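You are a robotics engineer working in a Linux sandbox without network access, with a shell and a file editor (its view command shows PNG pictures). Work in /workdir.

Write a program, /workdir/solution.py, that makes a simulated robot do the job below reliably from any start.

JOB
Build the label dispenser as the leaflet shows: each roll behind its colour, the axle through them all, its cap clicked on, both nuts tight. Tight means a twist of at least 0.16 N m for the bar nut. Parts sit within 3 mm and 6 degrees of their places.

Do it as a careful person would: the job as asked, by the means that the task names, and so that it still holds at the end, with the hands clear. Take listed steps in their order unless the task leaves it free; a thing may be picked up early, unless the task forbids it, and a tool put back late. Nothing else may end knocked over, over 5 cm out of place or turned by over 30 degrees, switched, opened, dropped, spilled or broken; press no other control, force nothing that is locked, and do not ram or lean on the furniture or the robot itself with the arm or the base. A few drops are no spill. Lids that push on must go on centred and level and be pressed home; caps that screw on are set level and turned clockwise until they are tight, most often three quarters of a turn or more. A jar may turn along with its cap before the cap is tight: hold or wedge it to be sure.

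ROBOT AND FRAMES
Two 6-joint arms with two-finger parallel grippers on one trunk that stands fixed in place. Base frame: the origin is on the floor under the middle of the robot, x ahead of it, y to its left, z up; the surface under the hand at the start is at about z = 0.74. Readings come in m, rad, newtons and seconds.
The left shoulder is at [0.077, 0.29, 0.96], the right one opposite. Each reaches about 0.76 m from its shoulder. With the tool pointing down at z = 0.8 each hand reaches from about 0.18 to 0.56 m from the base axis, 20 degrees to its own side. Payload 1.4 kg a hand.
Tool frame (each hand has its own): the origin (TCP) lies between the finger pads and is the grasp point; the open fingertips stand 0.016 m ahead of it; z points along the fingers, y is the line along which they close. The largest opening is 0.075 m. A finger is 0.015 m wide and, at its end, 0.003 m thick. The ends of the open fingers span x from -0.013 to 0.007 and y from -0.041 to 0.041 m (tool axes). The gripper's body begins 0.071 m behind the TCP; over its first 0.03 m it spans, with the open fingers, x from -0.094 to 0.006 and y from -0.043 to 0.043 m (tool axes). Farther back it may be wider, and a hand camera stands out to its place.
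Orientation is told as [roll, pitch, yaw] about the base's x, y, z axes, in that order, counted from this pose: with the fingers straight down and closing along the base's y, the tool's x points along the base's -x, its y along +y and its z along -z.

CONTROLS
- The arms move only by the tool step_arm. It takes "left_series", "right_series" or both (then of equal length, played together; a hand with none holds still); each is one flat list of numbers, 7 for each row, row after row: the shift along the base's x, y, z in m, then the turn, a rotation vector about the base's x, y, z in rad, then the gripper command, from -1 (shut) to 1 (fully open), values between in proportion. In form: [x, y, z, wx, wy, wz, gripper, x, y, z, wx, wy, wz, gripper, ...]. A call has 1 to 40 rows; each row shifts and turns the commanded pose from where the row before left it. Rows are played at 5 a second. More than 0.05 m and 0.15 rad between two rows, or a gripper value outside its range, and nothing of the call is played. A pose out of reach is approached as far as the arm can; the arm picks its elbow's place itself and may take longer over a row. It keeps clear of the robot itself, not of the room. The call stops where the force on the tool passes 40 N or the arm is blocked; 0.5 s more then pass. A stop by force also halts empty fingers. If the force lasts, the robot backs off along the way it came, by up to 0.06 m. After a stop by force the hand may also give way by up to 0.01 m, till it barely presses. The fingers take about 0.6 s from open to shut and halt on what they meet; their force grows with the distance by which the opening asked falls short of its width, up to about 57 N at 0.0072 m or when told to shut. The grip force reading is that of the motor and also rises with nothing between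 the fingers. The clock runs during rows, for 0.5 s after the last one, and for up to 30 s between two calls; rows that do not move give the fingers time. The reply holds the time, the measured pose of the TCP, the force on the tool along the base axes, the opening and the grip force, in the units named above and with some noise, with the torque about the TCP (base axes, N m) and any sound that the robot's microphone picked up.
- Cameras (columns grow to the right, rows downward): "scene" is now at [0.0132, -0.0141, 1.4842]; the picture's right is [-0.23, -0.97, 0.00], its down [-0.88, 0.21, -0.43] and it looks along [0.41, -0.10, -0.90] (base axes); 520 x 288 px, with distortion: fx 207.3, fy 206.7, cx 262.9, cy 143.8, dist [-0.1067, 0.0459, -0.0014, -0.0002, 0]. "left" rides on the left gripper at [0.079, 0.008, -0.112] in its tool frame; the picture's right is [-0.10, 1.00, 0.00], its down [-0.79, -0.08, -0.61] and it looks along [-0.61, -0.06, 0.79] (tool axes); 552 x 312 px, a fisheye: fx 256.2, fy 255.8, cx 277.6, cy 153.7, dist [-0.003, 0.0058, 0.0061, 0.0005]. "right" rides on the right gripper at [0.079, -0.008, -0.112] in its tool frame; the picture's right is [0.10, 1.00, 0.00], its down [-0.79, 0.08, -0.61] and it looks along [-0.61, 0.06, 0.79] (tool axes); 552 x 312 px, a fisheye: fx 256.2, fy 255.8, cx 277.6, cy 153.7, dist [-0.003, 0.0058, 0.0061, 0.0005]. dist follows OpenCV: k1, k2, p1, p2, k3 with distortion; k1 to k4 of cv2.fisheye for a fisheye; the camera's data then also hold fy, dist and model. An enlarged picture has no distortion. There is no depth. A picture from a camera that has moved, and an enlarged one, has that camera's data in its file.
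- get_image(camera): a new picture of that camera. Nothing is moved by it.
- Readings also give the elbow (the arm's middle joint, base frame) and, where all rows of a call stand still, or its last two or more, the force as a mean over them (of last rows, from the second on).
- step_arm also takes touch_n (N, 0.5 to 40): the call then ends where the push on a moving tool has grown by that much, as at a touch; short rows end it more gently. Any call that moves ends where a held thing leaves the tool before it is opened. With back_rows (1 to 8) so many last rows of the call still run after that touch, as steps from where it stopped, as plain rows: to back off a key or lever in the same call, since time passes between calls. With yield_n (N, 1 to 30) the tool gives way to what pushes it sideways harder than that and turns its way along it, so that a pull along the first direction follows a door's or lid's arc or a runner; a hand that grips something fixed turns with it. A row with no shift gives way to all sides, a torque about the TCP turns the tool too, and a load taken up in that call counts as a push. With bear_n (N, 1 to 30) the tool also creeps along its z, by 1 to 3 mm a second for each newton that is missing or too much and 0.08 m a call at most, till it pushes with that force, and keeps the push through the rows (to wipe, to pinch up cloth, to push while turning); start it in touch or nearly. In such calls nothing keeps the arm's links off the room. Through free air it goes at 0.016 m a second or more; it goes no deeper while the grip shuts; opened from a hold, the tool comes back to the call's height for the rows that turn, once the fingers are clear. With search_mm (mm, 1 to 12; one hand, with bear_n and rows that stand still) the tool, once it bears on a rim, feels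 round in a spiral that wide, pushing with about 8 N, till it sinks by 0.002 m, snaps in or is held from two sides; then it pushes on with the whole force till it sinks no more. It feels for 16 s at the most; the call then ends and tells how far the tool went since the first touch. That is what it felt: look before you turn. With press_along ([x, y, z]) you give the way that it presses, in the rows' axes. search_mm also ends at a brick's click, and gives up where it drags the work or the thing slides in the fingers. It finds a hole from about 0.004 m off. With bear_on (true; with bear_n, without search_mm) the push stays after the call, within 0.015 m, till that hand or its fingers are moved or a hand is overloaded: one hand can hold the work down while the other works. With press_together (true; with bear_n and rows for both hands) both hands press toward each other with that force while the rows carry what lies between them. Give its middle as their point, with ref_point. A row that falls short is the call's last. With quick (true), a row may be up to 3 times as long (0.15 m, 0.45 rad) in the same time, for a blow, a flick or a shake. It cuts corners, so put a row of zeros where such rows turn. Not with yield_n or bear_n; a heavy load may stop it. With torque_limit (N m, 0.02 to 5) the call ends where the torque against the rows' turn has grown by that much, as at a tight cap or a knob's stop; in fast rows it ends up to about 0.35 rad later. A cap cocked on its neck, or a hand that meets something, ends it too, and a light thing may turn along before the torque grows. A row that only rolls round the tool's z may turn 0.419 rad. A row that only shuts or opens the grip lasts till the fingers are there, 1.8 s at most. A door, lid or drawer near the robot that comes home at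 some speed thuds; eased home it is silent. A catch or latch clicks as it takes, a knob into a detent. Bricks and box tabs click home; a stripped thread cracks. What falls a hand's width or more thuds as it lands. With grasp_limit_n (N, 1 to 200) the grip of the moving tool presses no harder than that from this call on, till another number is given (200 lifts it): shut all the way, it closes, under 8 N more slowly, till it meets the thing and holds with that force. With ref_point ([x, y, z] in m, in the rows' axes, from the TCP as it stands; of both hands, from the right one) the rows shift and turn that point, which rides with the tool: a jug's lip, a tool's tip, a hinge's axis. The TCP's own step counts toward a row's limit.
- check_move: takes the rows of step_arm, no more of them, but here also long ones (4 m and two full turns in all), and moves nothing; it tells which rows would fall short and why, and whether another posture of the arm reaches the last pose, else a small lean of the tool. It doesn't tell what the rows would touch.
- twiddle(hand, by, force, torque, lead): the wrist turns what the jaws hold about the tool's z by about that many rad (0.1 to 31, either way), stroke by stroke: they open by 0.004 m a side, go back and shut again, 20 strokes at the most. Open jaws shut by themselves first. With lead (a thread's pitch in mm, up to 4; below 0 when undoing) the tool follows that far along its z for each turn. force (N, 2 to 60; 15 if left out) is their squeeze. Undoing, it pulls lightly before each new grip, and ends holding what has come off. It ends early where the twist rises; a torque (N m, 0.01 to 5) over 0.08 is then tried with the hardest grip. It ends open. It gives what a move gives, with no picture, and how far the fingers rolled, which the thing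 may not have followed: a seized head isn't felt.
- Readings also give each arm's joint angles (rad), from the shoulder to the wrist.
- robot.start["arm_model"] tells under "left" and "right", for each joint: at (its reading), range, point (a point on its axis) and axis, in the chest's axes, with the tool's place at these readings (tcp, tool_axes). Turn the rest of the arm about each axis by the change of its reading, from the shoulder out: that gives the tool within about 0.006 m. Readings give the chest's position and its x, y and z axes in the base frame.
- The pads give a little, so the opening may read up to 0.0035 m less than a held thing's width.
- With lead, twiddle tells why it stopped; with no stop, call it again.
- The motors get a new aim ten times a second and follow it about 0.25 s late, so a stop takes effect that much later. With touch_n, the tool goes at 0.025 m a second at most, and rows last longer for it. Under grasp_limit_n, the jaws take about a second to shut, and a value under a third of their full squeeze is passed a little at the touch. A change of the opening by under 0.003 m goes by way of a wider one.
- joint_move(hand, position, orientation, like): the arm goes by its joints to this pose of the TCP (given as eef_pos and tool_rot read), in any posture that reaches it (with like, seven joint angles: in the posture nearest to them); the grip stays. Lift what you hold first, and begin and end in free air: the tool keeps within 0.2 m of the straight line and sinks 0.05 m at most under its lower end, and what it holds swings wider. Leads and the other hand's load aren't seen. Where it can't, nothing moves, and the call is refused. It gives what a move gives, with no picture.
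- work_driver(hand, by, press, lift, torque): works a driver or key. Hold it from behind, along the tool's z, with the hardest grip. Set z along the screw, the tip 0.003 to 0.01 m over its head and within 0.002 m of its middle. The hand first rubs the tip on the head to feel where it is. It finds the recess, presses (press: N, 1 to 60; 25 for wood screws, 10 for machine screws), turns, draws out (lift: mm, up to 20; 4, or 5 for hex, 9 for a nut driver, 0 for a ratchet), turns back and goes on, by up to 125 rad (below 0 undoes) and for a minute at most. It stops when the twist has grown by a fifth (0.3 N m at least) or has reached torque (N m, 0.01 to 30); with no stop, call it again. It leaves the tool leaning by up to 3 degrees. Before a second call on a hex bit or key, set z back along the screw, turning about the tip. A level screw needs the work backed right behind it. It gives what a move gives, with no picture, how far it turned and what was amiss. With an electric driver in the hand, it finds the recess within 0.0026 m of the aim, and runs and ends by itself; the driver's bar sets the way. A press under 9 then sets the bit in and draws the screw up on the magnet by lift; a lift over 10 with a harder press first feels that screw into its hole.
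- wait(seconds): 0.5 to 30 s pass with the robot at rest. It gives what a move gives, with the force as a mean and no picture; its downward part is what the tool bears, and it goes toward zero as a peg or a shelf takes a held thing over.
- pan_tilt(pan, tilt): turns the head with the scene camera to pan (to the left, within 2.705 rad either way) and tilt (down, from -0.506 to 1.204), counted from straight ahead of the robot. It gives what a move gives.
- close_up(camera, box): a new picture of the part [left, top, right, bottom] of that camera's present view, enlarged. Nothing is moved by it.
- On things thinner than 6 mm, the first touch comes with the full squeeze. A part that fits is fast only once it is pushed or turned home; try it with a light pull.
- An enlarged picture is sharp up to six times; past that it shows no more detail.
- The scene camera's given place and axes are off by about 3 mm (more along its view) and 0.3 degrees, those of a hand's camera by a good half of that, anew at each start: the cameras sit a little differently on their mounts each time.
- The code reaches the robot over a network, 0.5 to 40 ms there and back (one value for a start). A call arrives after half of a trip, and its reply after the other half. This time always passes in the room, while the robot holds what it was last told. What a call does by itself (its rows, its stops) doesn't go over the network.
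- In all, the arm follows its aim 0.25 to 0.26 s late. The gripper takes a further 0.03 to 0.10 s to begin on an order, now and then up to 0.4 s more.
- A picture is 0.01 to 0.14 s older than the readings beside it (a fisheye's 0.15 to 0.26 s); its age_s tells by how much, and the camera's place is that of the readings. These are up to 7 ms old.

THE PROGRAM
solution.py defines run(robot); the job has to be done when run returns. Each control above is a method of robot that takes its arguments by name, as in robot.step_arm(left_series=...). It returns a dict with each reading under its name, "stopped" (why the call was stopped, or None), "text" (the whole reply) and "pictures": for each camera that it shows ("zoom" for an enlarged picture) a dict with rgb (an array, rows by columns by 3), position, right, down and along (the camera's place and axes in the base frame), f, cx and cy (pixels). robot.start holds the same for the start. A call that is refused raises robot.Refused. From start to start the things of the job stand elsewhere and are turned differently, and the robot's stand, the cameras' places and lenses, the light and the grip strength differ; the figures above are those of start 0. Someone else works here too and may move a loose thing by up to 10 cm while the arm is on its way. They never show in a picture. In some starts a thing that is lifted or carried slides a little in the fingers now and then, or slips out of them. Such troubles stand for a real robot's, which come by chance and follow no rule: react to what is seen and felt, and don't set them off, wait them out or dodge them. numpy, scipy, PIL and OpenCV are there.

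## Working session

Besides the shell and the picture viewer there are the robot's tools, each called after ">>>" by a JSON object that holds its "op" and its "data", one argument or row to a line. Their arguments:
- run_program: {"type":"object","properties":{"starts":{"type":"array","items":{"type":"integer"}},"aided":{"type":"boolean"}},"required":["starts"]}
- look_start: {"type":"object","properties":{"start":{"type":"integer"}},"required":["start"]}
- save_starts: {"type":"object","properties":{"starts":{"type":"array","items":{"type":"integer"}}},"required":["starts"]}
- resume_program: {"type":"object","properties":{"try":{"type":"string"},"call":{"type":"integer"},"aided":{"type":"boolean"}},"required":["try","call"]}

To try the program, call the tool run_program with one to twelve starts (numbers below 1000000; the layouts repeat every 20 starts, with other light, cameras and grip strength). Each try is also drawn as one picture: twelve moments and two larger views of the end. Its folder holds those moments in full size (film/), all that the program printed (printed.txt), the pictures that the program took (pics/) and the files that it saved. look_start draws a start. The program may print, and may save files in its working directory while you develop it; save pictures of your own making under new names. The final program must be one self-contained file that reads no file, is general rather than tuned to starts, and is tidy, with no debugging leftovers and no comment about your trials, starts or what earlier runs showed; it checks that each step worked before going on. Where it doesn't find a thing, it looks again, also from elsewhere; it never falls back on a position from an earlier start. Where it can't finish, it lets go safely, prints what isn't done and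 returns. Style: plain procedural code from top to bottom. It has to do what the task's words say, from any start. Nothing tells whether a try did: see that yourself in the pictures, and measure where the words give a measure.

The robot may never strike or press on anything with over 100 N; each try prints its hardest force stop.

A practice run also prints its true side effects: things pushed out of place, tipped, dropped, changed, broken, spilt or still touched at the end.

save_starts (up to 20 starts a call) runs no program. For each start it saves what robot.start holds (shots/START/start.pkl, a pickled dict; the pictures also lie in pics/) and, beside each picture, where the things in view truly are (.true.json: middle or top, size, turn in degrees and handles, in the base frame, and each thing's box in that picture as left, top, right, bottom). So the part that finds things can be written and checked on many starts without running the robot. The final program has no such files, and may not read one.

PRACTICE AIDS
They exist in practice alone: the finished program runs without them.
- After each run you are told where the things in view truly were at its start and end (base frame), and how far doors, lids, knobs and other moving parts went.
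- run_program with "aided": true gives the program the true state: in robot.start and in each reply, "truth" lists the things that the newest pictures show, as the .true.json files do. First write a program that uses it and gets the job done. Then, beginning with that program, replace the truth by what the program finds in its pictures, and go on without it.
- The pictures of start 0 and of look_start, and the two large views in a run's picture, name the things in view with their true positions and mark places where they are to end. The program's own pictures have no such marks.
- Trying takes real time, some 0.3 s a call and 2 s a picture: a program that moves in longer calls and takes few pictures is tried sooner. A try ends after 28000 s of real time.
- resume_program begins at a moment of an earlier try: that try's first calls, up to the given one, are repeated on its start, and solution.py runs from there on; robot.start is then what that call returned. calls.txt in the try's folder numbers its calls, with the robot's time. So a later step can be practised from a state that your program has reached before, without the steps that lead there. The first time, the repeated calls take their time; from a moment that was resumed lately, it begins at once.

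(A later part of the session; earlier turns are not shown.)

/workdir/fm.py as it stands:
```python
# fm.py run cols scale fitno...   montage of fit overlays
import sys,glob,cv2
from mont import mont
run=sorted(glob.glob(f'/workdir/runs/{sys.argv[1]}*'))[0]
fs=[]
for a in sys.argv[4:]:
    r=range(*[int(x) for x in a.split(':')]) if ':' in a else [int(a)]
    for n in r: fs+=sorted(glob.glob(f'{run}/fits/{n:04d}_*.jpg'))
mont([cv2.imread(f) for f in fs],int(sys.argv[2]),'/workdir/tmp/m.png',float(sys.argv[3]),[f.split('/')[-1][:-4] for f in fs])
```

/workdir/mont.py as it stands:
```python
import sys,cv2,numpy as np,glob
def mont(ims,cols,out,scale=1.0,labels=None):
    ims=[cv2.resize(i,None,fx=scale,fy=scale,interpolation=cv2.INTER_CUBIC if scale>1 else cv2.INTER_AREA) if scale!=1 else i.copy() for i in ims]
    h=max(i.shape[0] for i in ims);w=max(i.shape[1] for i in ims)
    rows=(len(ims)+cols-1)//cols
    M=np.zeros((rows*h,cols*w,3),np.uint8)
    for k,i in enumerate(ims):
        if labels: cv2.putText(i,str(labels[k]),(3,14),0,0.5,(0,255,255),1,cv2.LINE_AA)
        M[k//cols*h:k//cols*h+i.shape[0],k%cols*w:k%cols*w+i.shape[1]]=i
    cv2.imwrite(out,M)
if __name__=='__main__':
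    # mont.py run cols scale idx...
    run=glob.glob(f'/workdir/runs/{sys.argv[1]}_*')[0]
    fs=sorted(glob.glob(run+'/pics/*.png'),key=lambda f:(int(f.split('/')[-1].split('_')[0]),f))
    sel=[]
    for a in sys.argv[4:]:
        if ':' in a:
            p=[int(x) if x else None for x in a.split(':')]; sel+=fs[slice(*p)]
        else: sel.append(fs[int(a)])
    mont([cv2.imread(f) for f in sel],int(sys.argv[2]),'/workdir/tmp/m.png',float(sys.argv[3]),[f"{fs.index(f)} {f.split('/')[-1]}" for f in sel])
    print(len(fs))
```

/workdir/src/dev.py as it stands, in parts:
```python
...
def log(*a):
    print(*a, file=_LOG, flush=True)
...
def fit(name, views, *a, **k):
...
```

```bash
cd /workdir && cat > ex.sh <<'EOF'
#!/bin/bash
# ex.sh run from to [grep -v pattern]   compact log excerpt
sed -n "$2,$3p" runs/$1/log.txt | grep -v "${4:-fit.* base .* ok}" | sed -E 's/step_arm //; s/ +/ /g; s/\[ /[/g; s/ \]/]/g; s/-?0\. /0 /g; s/-?0\.\]/0]/g; s/ M \[[^]]*\]//; s/ t=[0-9.]*//; s/, /,/g' | cut -c1-${5:-150}
EOF
chmod +x ex.sh; for r in 41 47 51 54; do grep -n "PRINT\|stopped" runs/024_start$r/log.txt | grep -v torque | cut -c1-120 | head -4; done; n=$(grep -n PRINT runs/024_start51/log.txt | head -1 | cut -d: -f1); ./ex.sh 024_start51 $((n-42)) $((n+3)) NONE
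```

```text
448:PRINT Trying again: the nut 2 is not where it was.
469:PRINT Trying again: no hand can take the nut 2 to its place.
475:PRINT Trying again: no hand can take the nut 2 to its place.
480:PRINT Trying again: no hand can take the nut 2 to its place.
479:#206 t=344.0 step_arm left n=2 d=[0. 0. 0. 0. 0. 0.] {'grasp_limit_n': 200} p [0.5145, 0.3451, 0.7616] F [1.7, 0.9, 
795:PRINT Trying again: the end plate 1 does not sit right.
859:PRINT Trying again: the end plate 2 is not where it was.
2050:PRINT The dispenser is built.
239:PRINT Trying again: the bar does not sit right.
293:PRINT Trying again: the bar does not sit right.
349:PRINT Trying again: the bar does not sit right.
405:PRINT Trying again: the bar does not sit right.
1892:PRINT Trying again: the cap does not click on.
1992:PRINT The dispenser is built.
 fit145 base ['r'] ok 0.992 254 0.471 moved [0.4 -0.2 0.1 -0.1 0 -0.1]
 fit146 bar ['r','l','s'] ok 0.861 397 2.79 moved [-0.2 -0.8 0 -0.2 -0.2 -0.3]
 at [1. 0.16 75.67 -0.07 -0.37 0.54]
#53 right n=4 d=[-1.14 -0.37 -47.91 0.06 0.43 -0.43] p [0.2791,-0.1542,0.8189] F [-0.9,-0.1,0.7] gap 0.0153 
>> steer right . . 0.0008 3
 fit147 base ['r'] ok 0.987 236 1.1 moved [1. -0.9 0.1 0 -0.1 -0.1]
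 fit148 bar ['r'] FAIL 0.649 77 0.874 moved [0 0 0 0 0 0]
 fit149 bar ['r','l','s'] ok 0.801 396 2.09 moved [0 -0.1 -0.4 -0.1 0.1 0]
 at [-0.61 0.87 29.38 0.14 0.06 0.29]
#57 right n=3 d=[0.6 -0.83 -5.38 -0.14 -0.06 -0.29] p [0.2788,-0.1548,0.8145] F [0.0,1.3,0.5] gap 0.0153 
 fit150 base ['r'] ok 0.978 232 0.627 moved [0.4 0 0.2 0 0 0]
 fit151 bar ['r'] ok 0.831 77 0.988 moved [0 0 -0.3 0.2 -0.1 0]
 at [-1.08 0.53 24.61 0 0.22 -0.09]
#59 right n=2 d=[1.03 -0.52 -0.61 0 -0.22 0.09] p [0.279,-0.1546,0.8129] F [-1.7,-0.7,-1.0] gap 0.0153 
 fit152 base ['r'] ok 0.978 229 0.529 moved [0.2 0 0.1 0 0 0]
 fit153 bar ['r'] ok 0.805 77 1.03 moved [0 0 -0.2 0.1 0.2 0]
 at [-1.07 0.43 22.83 -0.01 0.48 -0.12]
#61 right n=2 d=[0.95 -0.42 1.17 0.02 -0.48 0.12] p [0.2791,-0.1546,0.8131] F [2.2,2.2,-3.2] gap 0.0153 
 fit154 base ['r'] ok 0.978 228 0.703 moved [-0.2 -0.1 0.1 0 0 0]
 fit155 bar ['r'] ok 0.772 79 0.646 moved [0 0 -0.2 0.1 -0.1 0]
 at [-0.91 0.2 22.54 0.16 0.11 -0.09]
 steer -> 0.89
>> feel_along right . 0.028544948273100605
#63 right n=3 d=[-0.02 -0.02 -4. 0 0 0] p [0.2804,-0.1548,0.8098] F [0.2,-0.6,0.1] gap 0.0153 
#64 right n=3 d=[-0.02 -0.02 -4. 0 0 0] p [0.2798,-0.1544,0.8058] F [-0.7,-0.6,0.6] gap 0.0153 
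#65 right n=3 d=[-0.02 -0.02 -4. 0 0 0] p [0.2795,-0.1542,0.8023] F [-0.9,-1.5,0.0] gap 0.0153 
#66 right n=3 d=[-0.02 -0.02 -4. 0 0 0] p [0.2797,-0.1538,0.7982] F [-0.9,-0.1,-0.5] gap 0.0153 
#67 right n=3 d=[-0.02 -0.02 -4. 0 0 0] p [0.2798,-0.1546,0.7941] F [0.1,0.2,0.0] gap 0.0153 
#68 right n=3 d=[-0.02 -0.02 -4. 0 0 0] p [0.2797,-0.1546,0.7901] F [-0.1,-1.4,1.1] gap 0.0153 
#69 right n=3 d=[-0.02 -0.02 -4. 0 0 0] p [0.2794,-0.1551,0.7879] F [-2.8,-2.0,6.3] gap 0.0153 
#70 right n=3 d=[-0.02 -0.02 -4. 0 0 0] p [0.2794,-0.156,0.787] F [-0.5,1.3,20.6] gap 0.0153 
#71 right n=2 d=[0.02 0.03 4.29 0 0 0] p [0.2797,-0.1552,0.7879] F [0.7,0.2,7.3] gap 0.0153 
 feel_along -> True
 fit156 base ['r'] ok 0.922 167 0.795 moved [0.5 0.2 -0.1 0 0 0]
 fit157 bar ['r'] ok 0.877 73 0.905 moved [0 0 0 0 0.1 0]
 at [-0.13 -0.26 -2.26 0.2 -0.25 -0.19]
>> leave right
#73 right n=2 d=[0 0 0 0 0 0] p [0.2791,-0.1547,0.7884] F [0.0,-1.1,-0.6] gap 0.0274 
#74 right n=6 d=[0 0 70.47 0 0 0] p [0.2797,-0.1559,0.855] F [0.2,-0.9,-2.1] gap 0.0274 
 fit158 base ['r'] ok 0.993 297 0.805 moved [0.1 -0.3 0.6 0 0 0]
 fit159 bar ['r'] ok 0.983 119 1.3 moved [0.2 0.8 -1.3 1.4 0.8 0]
 sits bar False [0.11 0.56 -3.54 1.57 0.56 -0.21]
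PRINT Trying again: the bar does not sit right.
>> withdraw
>> put_in bar [-52. 0 7.6 0 0 0]
 sits bar False [0.11 0.56 -3.54 1.57 0.56 -0.21]
```

```bash
cd /workdir && grep -h "sits bar" runs/02[34]_start*/log.txt | grep -v "\[ *18[0-9]" | sed -E 's/ +/ /g' | cut -c1-80; grep "fit.* bar \['r'\].* moved" runs/024_start51/log.txt | tail -2; python fm.py 024_start51 3 0.9 146 149 157 159
```

```text
 sits bar True [-0.7 0.49 -2.78 1.37 0.6 -0.02]
 sits bar True [-0.45 0.33 -1.69 0.82 -0.38 -0.02]
 sits bar True [ 0.02 0.64 -2.5 1.29 0.27 0.13]
 sits bar True [ 0.76 -1.4 0.01 -0.05 -1.03 -179.99]
 sits bar True [ 0.18 -0.35 -0.13 0.51 1.08 -0.13]
 sits bar True [-0.39 0.44 -2.12 1.05 0.61 -0.2 ]
 sits bar True [ 0.86 0.68 -0.66 0.4 -0.21 0.01]
 sits bar True [ 0.1 1.29 -1.85 0.79 -0.14 -0.1 ]
 sits bar True [ 0.37 -0.72 -0.83 -1.15 0.55 179.72]
 sits bar False [ 0.11 0.56 -3.54 1.57 0.56 -0.21]
 sits bar False [ 0.11 0.56 -3.54 1.57 0.56 -0.21]
 sits bar False [ 0.31 1.24 -3.94 1.63 0.36 -0.18]
 sits bar False [ 0.31 1.24 -3.94 1.63 0.36 -0.18]
 sits bar False [-0.42 1.14 -3.86 1.65 0.98 -0.03]
 sits bar False [-0.42 1.14 -3.86 1.65 0.98 -0.03]
 sits bar False [-0.37 0.84 -3.85 1.58 0.53 -0.04]
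 sits bar False [-0.37 0.84 -3.85 1.58 0.53 -0.04]
 sits bar False [ 0.54 1.59 -4.12 1.6 -0.11 -0.13]
 sits bar False [ 0.54 1.59 -4.12 1.6 -0.11 -0.13]
 sits bar False [-0.32 1.07 -4.35 1.85 0.05 -0.3 ]
 sits bar True [ 0.66 0.39 -0.99 0.2 0.12 0.03]
 sits bar True [ -0.45 0.15 0.42 1.09 0.47 179.92]
   fit228 bar ['r'] ok 0.771 70 0.233 moved [ 0. -0. -0.  0.  0.  0.]
   fit230 bar ['r'] ok 0.97 101 1.47 moved [ 0.1  1.3 -1.4  1.6 -0.1 -0.2]
```

View /workdir/tmp/m.png

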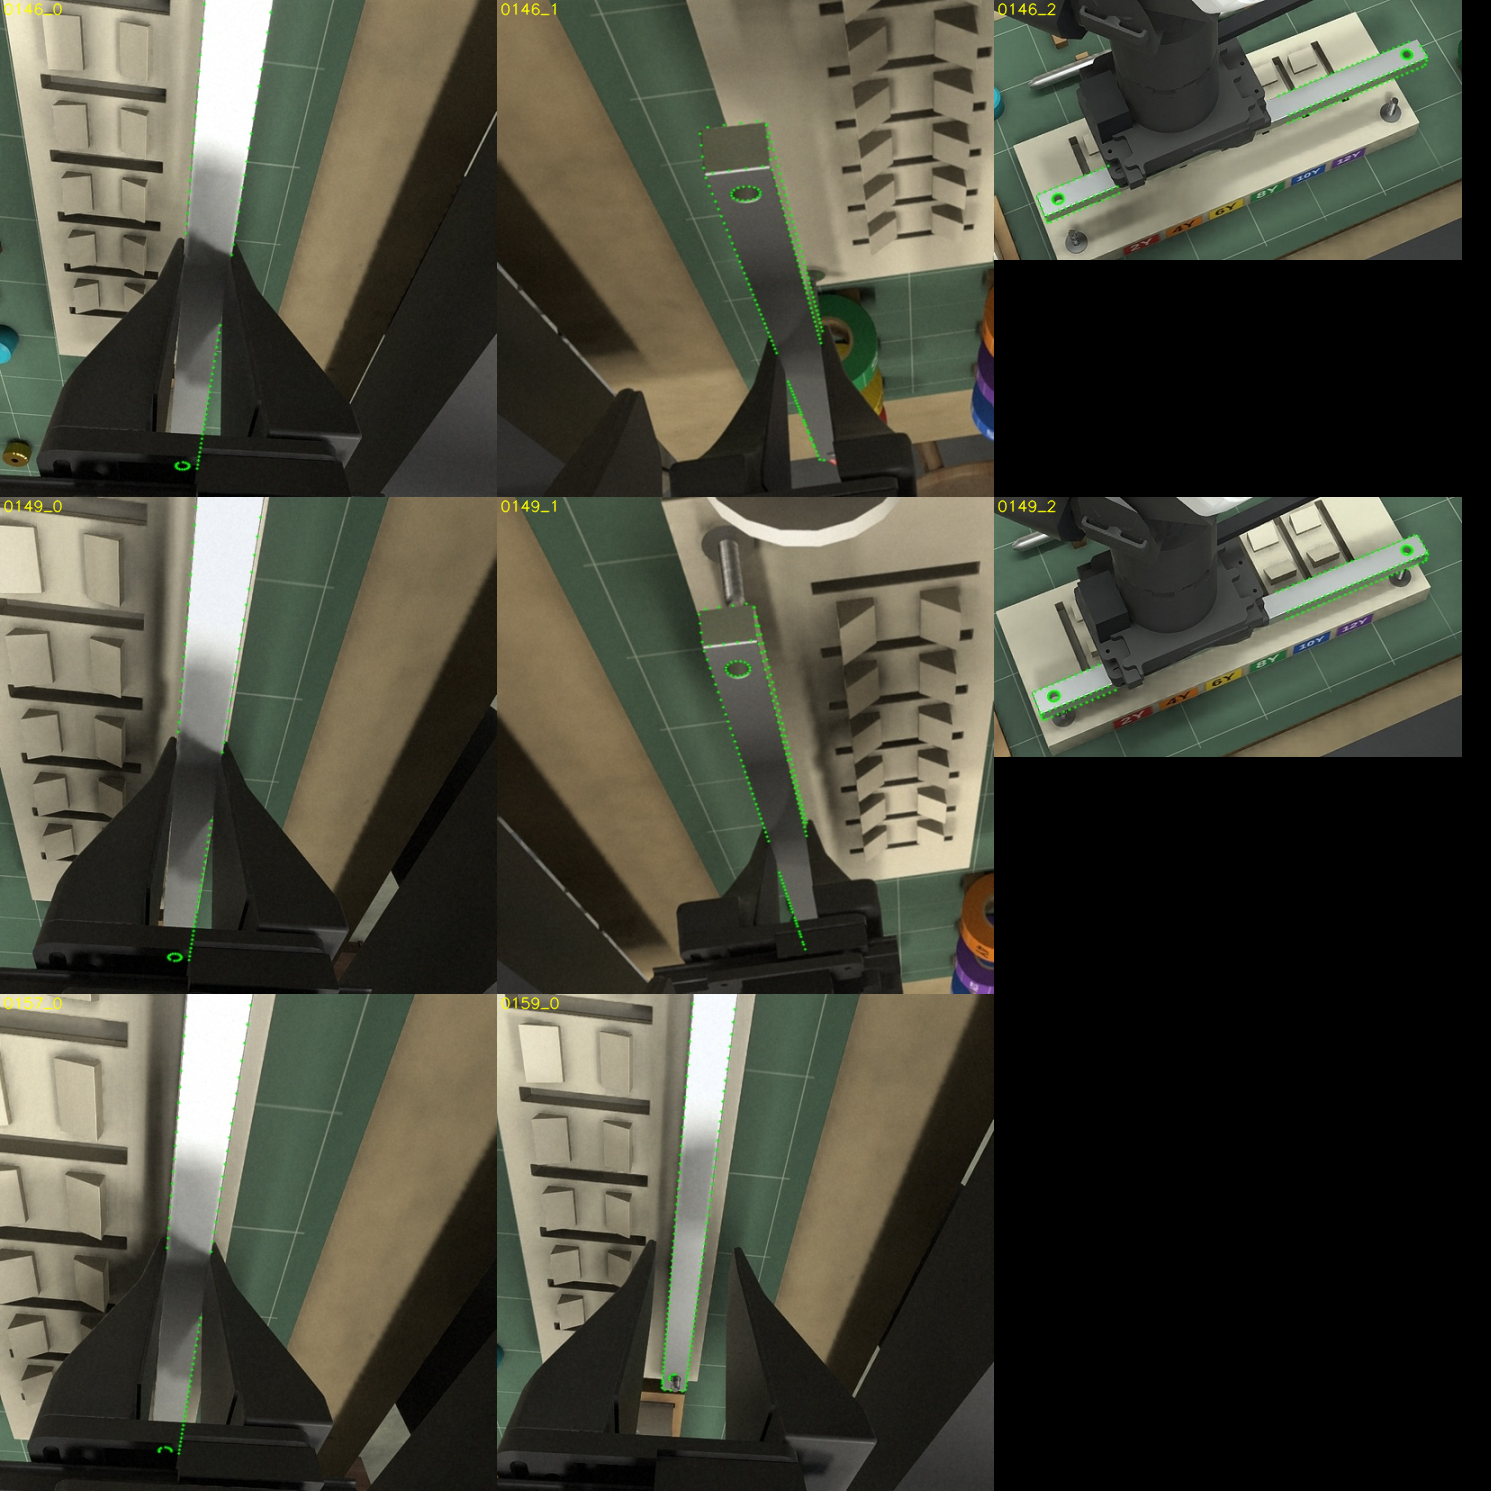

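```bash
cd /workdir && ls && wc -l src/*.py && ls runs | tail -20
```

```text
ba1.py
ba2.py
ba3.py
ba4.py
ba5.py
build.py
dims.py
dims2.py
e1.py
e2.py
e3.py
e4.py
ed1.py
ex.sh
exp1.py
exp10.py
exp11.py
exp12.py
exp2.py
exp3.py
exp4.py
exp5.py
exp6.py
exp7.py
exp8.py
exp9.py
explib.py
fing.py
fm.py
fs.py
geo0.py
kv.py
lg.sh
lint.py
meas.py
mont.py
off.py
pics
rect.py
rp.py
runs
shots
solution.py
src
src_bak1
src_bak2
src_bak3
src_bak4
start0
t1.py
t10.py
t11.py
t12.py
t13.py
t14.py
t2.py
t20.py
t21.py
t22.py
t23.py
t24.py
t25.py
t26.py
t3.py
t30.py
t31.py
t32.py
t4.py
t5.py
t6.py
t7.py
t8.py
t9.py
tmp
  101 src/a_geometry.py
  158 src/b_shapes.py
  183 src/c_filter.py
  327 src/d_vision.py
  162 src/dev.py
   93 src/e_motion.py
  179 src/f_search.py
  125 src/g_planning.py
  286 src/h_handling.py
  266 src/j_assembly.py
   82 src/k_job.py
 1962 total
018_start3
019_start3
020_start3
021_start3
022_start20
022_start26
022_start28
022_start35
023_start20
023_start26
023_start28
023_start35
024_start41
024_start42
024_start44
024_start47
024_start49
024_start51
024_start54
024_start55
```

```bash
cd /workdir && cat src/h_handling.py
```

```text
# ---------------------------------------------------------------- travelling and looking

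def hang(hand, rotation):
    """How far the hand, with what it holds, reaches below its tool point when turned this way."""
    names = [name for name, entry in FRAMES.items() if entry["parent"] == hand]
    points = apply(inverse(where(hand)), np.vstack([corners_of(name) for name in names]))
    return -(points @ rotation[2]).min()


def lifted(hand, goal):
    """The pose over a goal in which the hand clears everything on the table, leaning if it must to reach."""
    axis = unit(np.cross(goal[:3, 3] - ARMS[hand]["points"][0], Z))
    for lean in (0, 0.1, 0.2, 0.35):
        rotation = turn(lean * axis) @ goal[:3, :3]
        height = where("base")[2, 3] + TRAVEL_HEIGHT + hang(hand, rotation)
        over = pose((*goal[:2, 3], max(height, goal[2, 3])), rotation)
        if reading_for(hand, over)[2] > 0.03:
            break
    return over


def rise(hand):
    height = lifted(hand, where(hand))[2, 3] - where(hand)[2, 3]
    if height > 0.005:
        shift_hand(hand, height * Z, 0.015)


def travel(hand, goal):
    """Takes the hand up and across to the travelling height over a goal, the other one out of the way."""
    other = OTHER[hand]
    rise(hand)
    way = np.linspace(where(hand)[:3, 3], lifted(hand, goal)[:3, 3], 10)
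    if not ARMS[other]["holds"] and np.linalg.norm(way - where(other)[:3, 3], axis=1).min() < 0.24:
        rise(other)
        move(other, PARK[other], 0.035)
    move(hand, lifted(hand, goal), 0.025 if ARMS[hand]["holds"] else 0.035)


def viewpoint(hand, target, distance, heading, slope):
    """A pose within reach from which the hand's camera sees a point, about in the direction given."""
    mount, options = FRAMES[hand + " camera"]["local"], []
    for swing, steeper in itertools.product(np.arange(-5, 6) * 0.3, (0, -0.25, 0.25)):
        direction = turn((heading + swing) * Z) @ turn((slope + steeper) * Y) @ X
        for yaw, aside in itertools.product(np.arange(-4, 5) * 0.4, (0, -0.5, 0.5)):
            sight = downward(yaw) @ mount[:3, :3] @ (aside, -0.28, 1)
            lean = shortest_turn(sight, direction)
            rotation = turn(lean) @ downward(yaw)
            goal = pose(target - distance * direction - rotation @ mount[:3, 3], rotation)
            options.append((abs(swing) + abs(steeper) + 0.5 * abs(aside) + 0.7 * lean @ lean, [goal], goal))
    goal = easiest(hand, options, lambda goal: not collides(hand, lifted(hand, goal), MAX_OPENING, None))[1]
    if goal is None:
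        raise Trouble(f"the {hand} camera cannot be brought into place")
    return lifted(hand, goal)


def observe(camera, name):
    """Looks at a part that may have been shifted a little; tells whether it was found."""
    view = look(camera, corners_of(name), 0.012 + 2 * doubt(name, camera + " camera"))
    return refit(name, [view], np.diag([0.002, 0.002, 0.001, 0.01, 0.01, 0.03]), (0.3, 1, 3))


def observe_base(camera, least=0.5):
    return fit("base", [look(camera, corners_of("base"), 0.005 + 2 * doubt("base", camera + " camera"))], least)


def park():
    """Takes the empty hands out of the way."""
    for hand in HANDS:
        if not ARMS[hand]["holds"] and np.linalg.norm(difference(PARK[hand], where(hand))[:3]) > 0.05:
            travel(hand, PARK[hand])


def calibrate(hand):
    """Finds the arm's errors by looking at the base, and the camera's by looking at the fingers."""
    found = 0
    for heading, distance in ((0, 0.29), (1.2, 0.24), (-1.2, 0.24), (0.5, 0.33), (-0.5, 0.33), (0, 0.24)):
        if found < 3:
            travel(hand, viewpoint(hand, where("base")[:3, 3], distance, heading, 1.1))
            found += observe_base(hand, 0.85) > 0
    if found < 2:
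        raise Trouble(f"the {hand} camera does not find the base")
    view = look(hand, apply(where(hand), box((0,), (-0.045, 0.045), (-0.03, 0.016))), 0.004)
    for side in (-1, 1):
        fit(f"{hand} finger {side}", [view])


def turn_head(point):
    """Aims the scene camera at a point."""
    x, y, z = point - where("scene camera")[:3, 3]
    tilt = min(np.arctan2(-z, np.hypot(x, y)), 1.2)
    note_readings(ROBOT["robot"].pan_tilt(pan=float(np.arctan2(y, x)), tilt=float(tilt)))
    picture = ROBOT["robot"].get_image(camera="scene")["pictures"]["scene"]
    set_frame("scene camera", "room", camera_pose(picture), SCENE_CAMERA_ERROR)


def survey():
    """Finds the base, reads its labels, finds the parts and calibrates both arms."""
    set_frame("base", "room", pose(TABLE_HEIGHT * Z), np.zeros(6), "base")
    for kind, names in KIT.items():
        for name in names:
            set_frame(name, "room", pose(), np.zeros(6), kind)
            FRAMES[name]["lost"] = True
    park()
    for aim in (None, (0.4, 0, TABLE_HEIGHT), (0.45, 0.2, TABLE_HEIGHT), (0.45, -0.2, TABLE_HEIGHT)):
        if aim:
            turn_head(aim)
        view = overview(box(*WORKSPACE, (TABLE_HEIGHT, TABLE_HEIGHT + 0.075)))
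        if locate_base(view):
            break
    else:
        set_frame("base", "room", pose(TABLE_HEIGHT * Z), np.zeros(6))
        raise Trouble("the base is not to be seen")
    set_frame("leaflet", "base", pose(), np.zeros(6), "leaflet")
    legible = read_labels(view)
    for name in PARTS:
        stand = FRAMES[name]["kind"] + " stand"
        if (legible or name not in ROLLS) and locate(view, name) and stand in SHAPES:
            ROBOT["stands"].append((stand, where(name, "base")))
    for hand in HANDS:
        calibrate(hand)
        if not legible:
            travel(hand, viewpoint(hand, apply(where("base"), BASE_FRONT * X), 0.22, 0, 0.9))
            legible = read_labels(look(hand, corners_of("base")))
    if not legible:
        raise Trouble("the labels on the base cannot be read")


def search_views(last):
    """Views of the table: from the head, then from the hands' cameras, first at where a part was last."""
    park()
    yield overview(box(*WORKSPACE, (TABLE_HEIGHT, TABLE_HEIGHT + 0.075)))
    base = where("base")[:3, 3]
    spots = [last * (1, 1, 0) + base[2] * Z] + [base + (0.05, y, 0) for y in (0.35, 0, -0.35)]
    for spot, heading in itertools.product(spots, (0.8, -0.8)):
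        hand = "left" if spot[1] + 0.01 * heading > base[1] else "right"
        if not ARMS[hand]["holds"] and np.linalg.norm(spot - base) < 0.7:
            travel(hand, viewpoint(hand, spot, 0.3, heading, 1.2))
            yield look(hand, spot, 0.13)


def find(name, seats):
    """Searches for a lost part: where it was and at the seats it might have dropped into, then all over."""
    likely = [(1, where(name))] + [(0, where("base") @ seat) for seat in seats]
    for view in search_views(where(name)[:3, 3]):
        if (confirm(view, name, likely, [0.003, 0.003, 0.003, 0.04, 0.04, 0.04], 0.7)
                or locate(view, name, anyhow=True)):
            return
    raise Trouble(f"the {name} is nowhere to be seen")


def watch(hand):
    """Brings an idle hand's camera to its own side of the base, to look along the row of slots."""
    goal = viewpoint(hand, apply(where("base"), 0.04 * Z), 0.43, 1.5 if hand == "right" else -1.5, 0.45)
    if np.linalg.norm(difference(goal, where(hand))[:3]) > 0.02:
        ARMS[hand]["opening"] = MAX_OPENING
        travel(hand, goal)
        observe_base(hand)


def steer(hand, goal, check, tolerance, tries=4):
    """Looks and corrects till the tool is at the pose that goal() gives; returns the miss."""
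    for attempt in range(tries + 1):
        check()
        error = difference(goal(), where(hand))
        miss = max(np.linalg.norm(error[:2]), abs(error[2]) / 2, 0.04 * np.linalg.norm(error[3:]))
        if miss < tolerance or attempt == tries:
            return miss
        nudge(hand, goal())


# ---------------------------------------------------------------- picking and placing

# The height over its seat at which a part first meets the dispenser.
ENTRY = {"bar": STUD_HEIGHT - WASHER_HEIGHT, "nut": 0.003, "plate": SLOT_DEPTH, "roll": PLATE_RADIUS + ROLL_RADIUS}


def take(name, plan):
    """Grips a part as planned."""
    hand = plan["hand"]
    symmetry = inverse(where(name)) @ plan["start"]

    def over(height):
        return shifted(where(name) @ symmetry @ plan["grip"], height * Z)

    def check():
        if not observe(hand, name):
            FRAMES[name]["lost"] = True
            raise Trouble(f"the {name} is not where it was")

    ARMS[hand]["opening"] = min(plan["width"] + CLEARANCE, MAX_OPENING)
    travel(hand, over(0))
    check()
    move(hand, over(0.03), 0.02)
    steer(hand, lambda: over(0.03), check, 0.003)
    nudge(hand, over(0), 0.01)
    steer(hand, lambda: over(0), lambda: observe(hand, name), 0.0015, 2)
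    ARMS[hand].update(plan=plan, picked=where(hand))
    x, _, z, _, pitch, _ = difference(inverse(where(hand)) @ over(0), pose())
    grasp(hand, name, plan["width"], pose((x, 0, z), turn(pitch * Y)) @ inverse(plan["grip"]))


def tool_for(hand, seat, height=0.0):
    """The tool pose that puts the held part at a height over a seat on the base."""
    return where("base") @ shifted(seat, height * Z) @ where(hand, ARMS[hand]["holds"])


def slides(hand):
    """The twists, in the held part's axes, by which it may slide a millimetre or turn between the pads."""
    across, closing, along, point = where(hand, ARMS[hand]["holds"])[:3].T
    return 0.001 * np.array([np.r_[across, 0, 0, 0], np.r_[along, 0, 0, 0],
                             40 * np.r_[np.cross(point, closing), closing]])


def fit_held(hand, views, slide):
    """Finds the held part in the views, allowing for more and more of a slide (in millimetres)."""
    if not refit(ARMS[hand]["holds"], views, slides(hand), (slide, 3 + slide, 9), 0.45):
        raise Trouble(f"the {ARMS[hand]['holds']} is not seen between the fingers")


def check_hold(hand, seat, thorough=False):
    """Finds the seat and the held part anew; in doubt, with more cameras than the hand's own."""
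    name = ARMS[hand]["holds"]
    around = apply(where("base"), seat[:3, 3] * (1, 1, 0) + box((-0.07, 0.045), (-0.05, 0.05), (0,)))
    view = look(hand, np.vstack([around, corners_of(name)]), 0.003)
    fit("base", [view])
    if thorough or not fit(name, [view], 0.65):
        others = [OTHER[hand]] + ["scene"] * (name == "bar")
        fit_held(hand, [view] + [look(camera, corners_of(name), 0.015) for camera in others], 2 if thorough else 0.5)


def height_over(name, seat):
    return where(name, "base")[2, 3] - seat[2, 3]


def feel_along(hand, direction, distance, give=0.005, step=0.004):
    """Moves till the hand lags by the give, or pushes as hard, and eases off; tells whether it met something."""
    ends = [reading_for(hand, shifted(where(hand), length * direction))[0] for length in (0, 0.02)]
    direction = unit(ends[1][:3, 3] - ends[0][:3, 3])
    start, lag, pushes = ARMS[hand]["read"][:3, 3], 0.0, []
    while (ARMS[hand]["read"][:3, 3] - start) @ direction < distance - 0.001:
        before = ARMS[hand]["read"][:3, 3]
        length = min(step, distance - (before - start) @ direction + 0.002)
        shift_hand(hand, length * direction, 0.003)
        lag = max(0.0, 0.9 * lag + length - (ARMS[hand]["read"][:3, 3] - before) @ direction)
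        pushes.append(-direction @ ROBOT["last"][hand + "_wrist_force"])
        if max(lag, (pushes[-1] - min(pushes)) / ARM_STIFFNESS) > give:
            shift_hand(hand, -max(lag - 0.001, 0) * direction)
            return True
    return False


def line_up(hand, seat, height):
    """Steers the held part to just over a height above its seat."""
    check_hold(hand, seat, thorough=True)
    move(hand, tool_for(hand, seat, height + 0.007), 0.02)
    steer(hand, lambda: tool_for(hand, seat, height + 0.003), lambda: check_hold(hand, seat), 0.0008, 3)


def lower_roll(hand, seat, side):
    """Lowers a roll between its plates. If one leans into the way, the roll's touch draws it to a side."""
    if feel_along(hand, -Z, height_over(ARMS[hand]["holds"], seat) - 0.018, step=0.006):
        shift_hand(hand, 0.006 * side * where("base")[:3, 1], 0.003)
        return
    steer(hand, lambda: tool_for(hand, seat, 0.015), lambda: check_hold(hand, seat), 0.001, 2)
    feel_along(hand, -Z, 0.021)


def place(hand, seat):
    """Sets the held part on a seat of the base."""
    name = ARMS[hand]["holds"]
    entry = ENTRY[FRAMES[name]["kind"]]
    travel(hand, tool_for(hand, seat))
    watch(OTHER[hand])
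    for aside, side in ((0, 1), (0, -1), (0.001, 1), (-0.001, -1)):
        line_up(hand, shifted(seat, aside * Y), entry)
        if name in ROLLS:
            lower_roll(hand, seat, side)
        else:
            feel_along(hand, -Z, height_over(name, seat) + 0.006)
        check_hold(hand, seat)
        if height_over(name, seat) < 0.004:
            return
        shift_hand(hand, (entry + 0.025 - height_over(name, seat)) * Z)
    raise Trouble(f"the {name} does not go into its seat")
```

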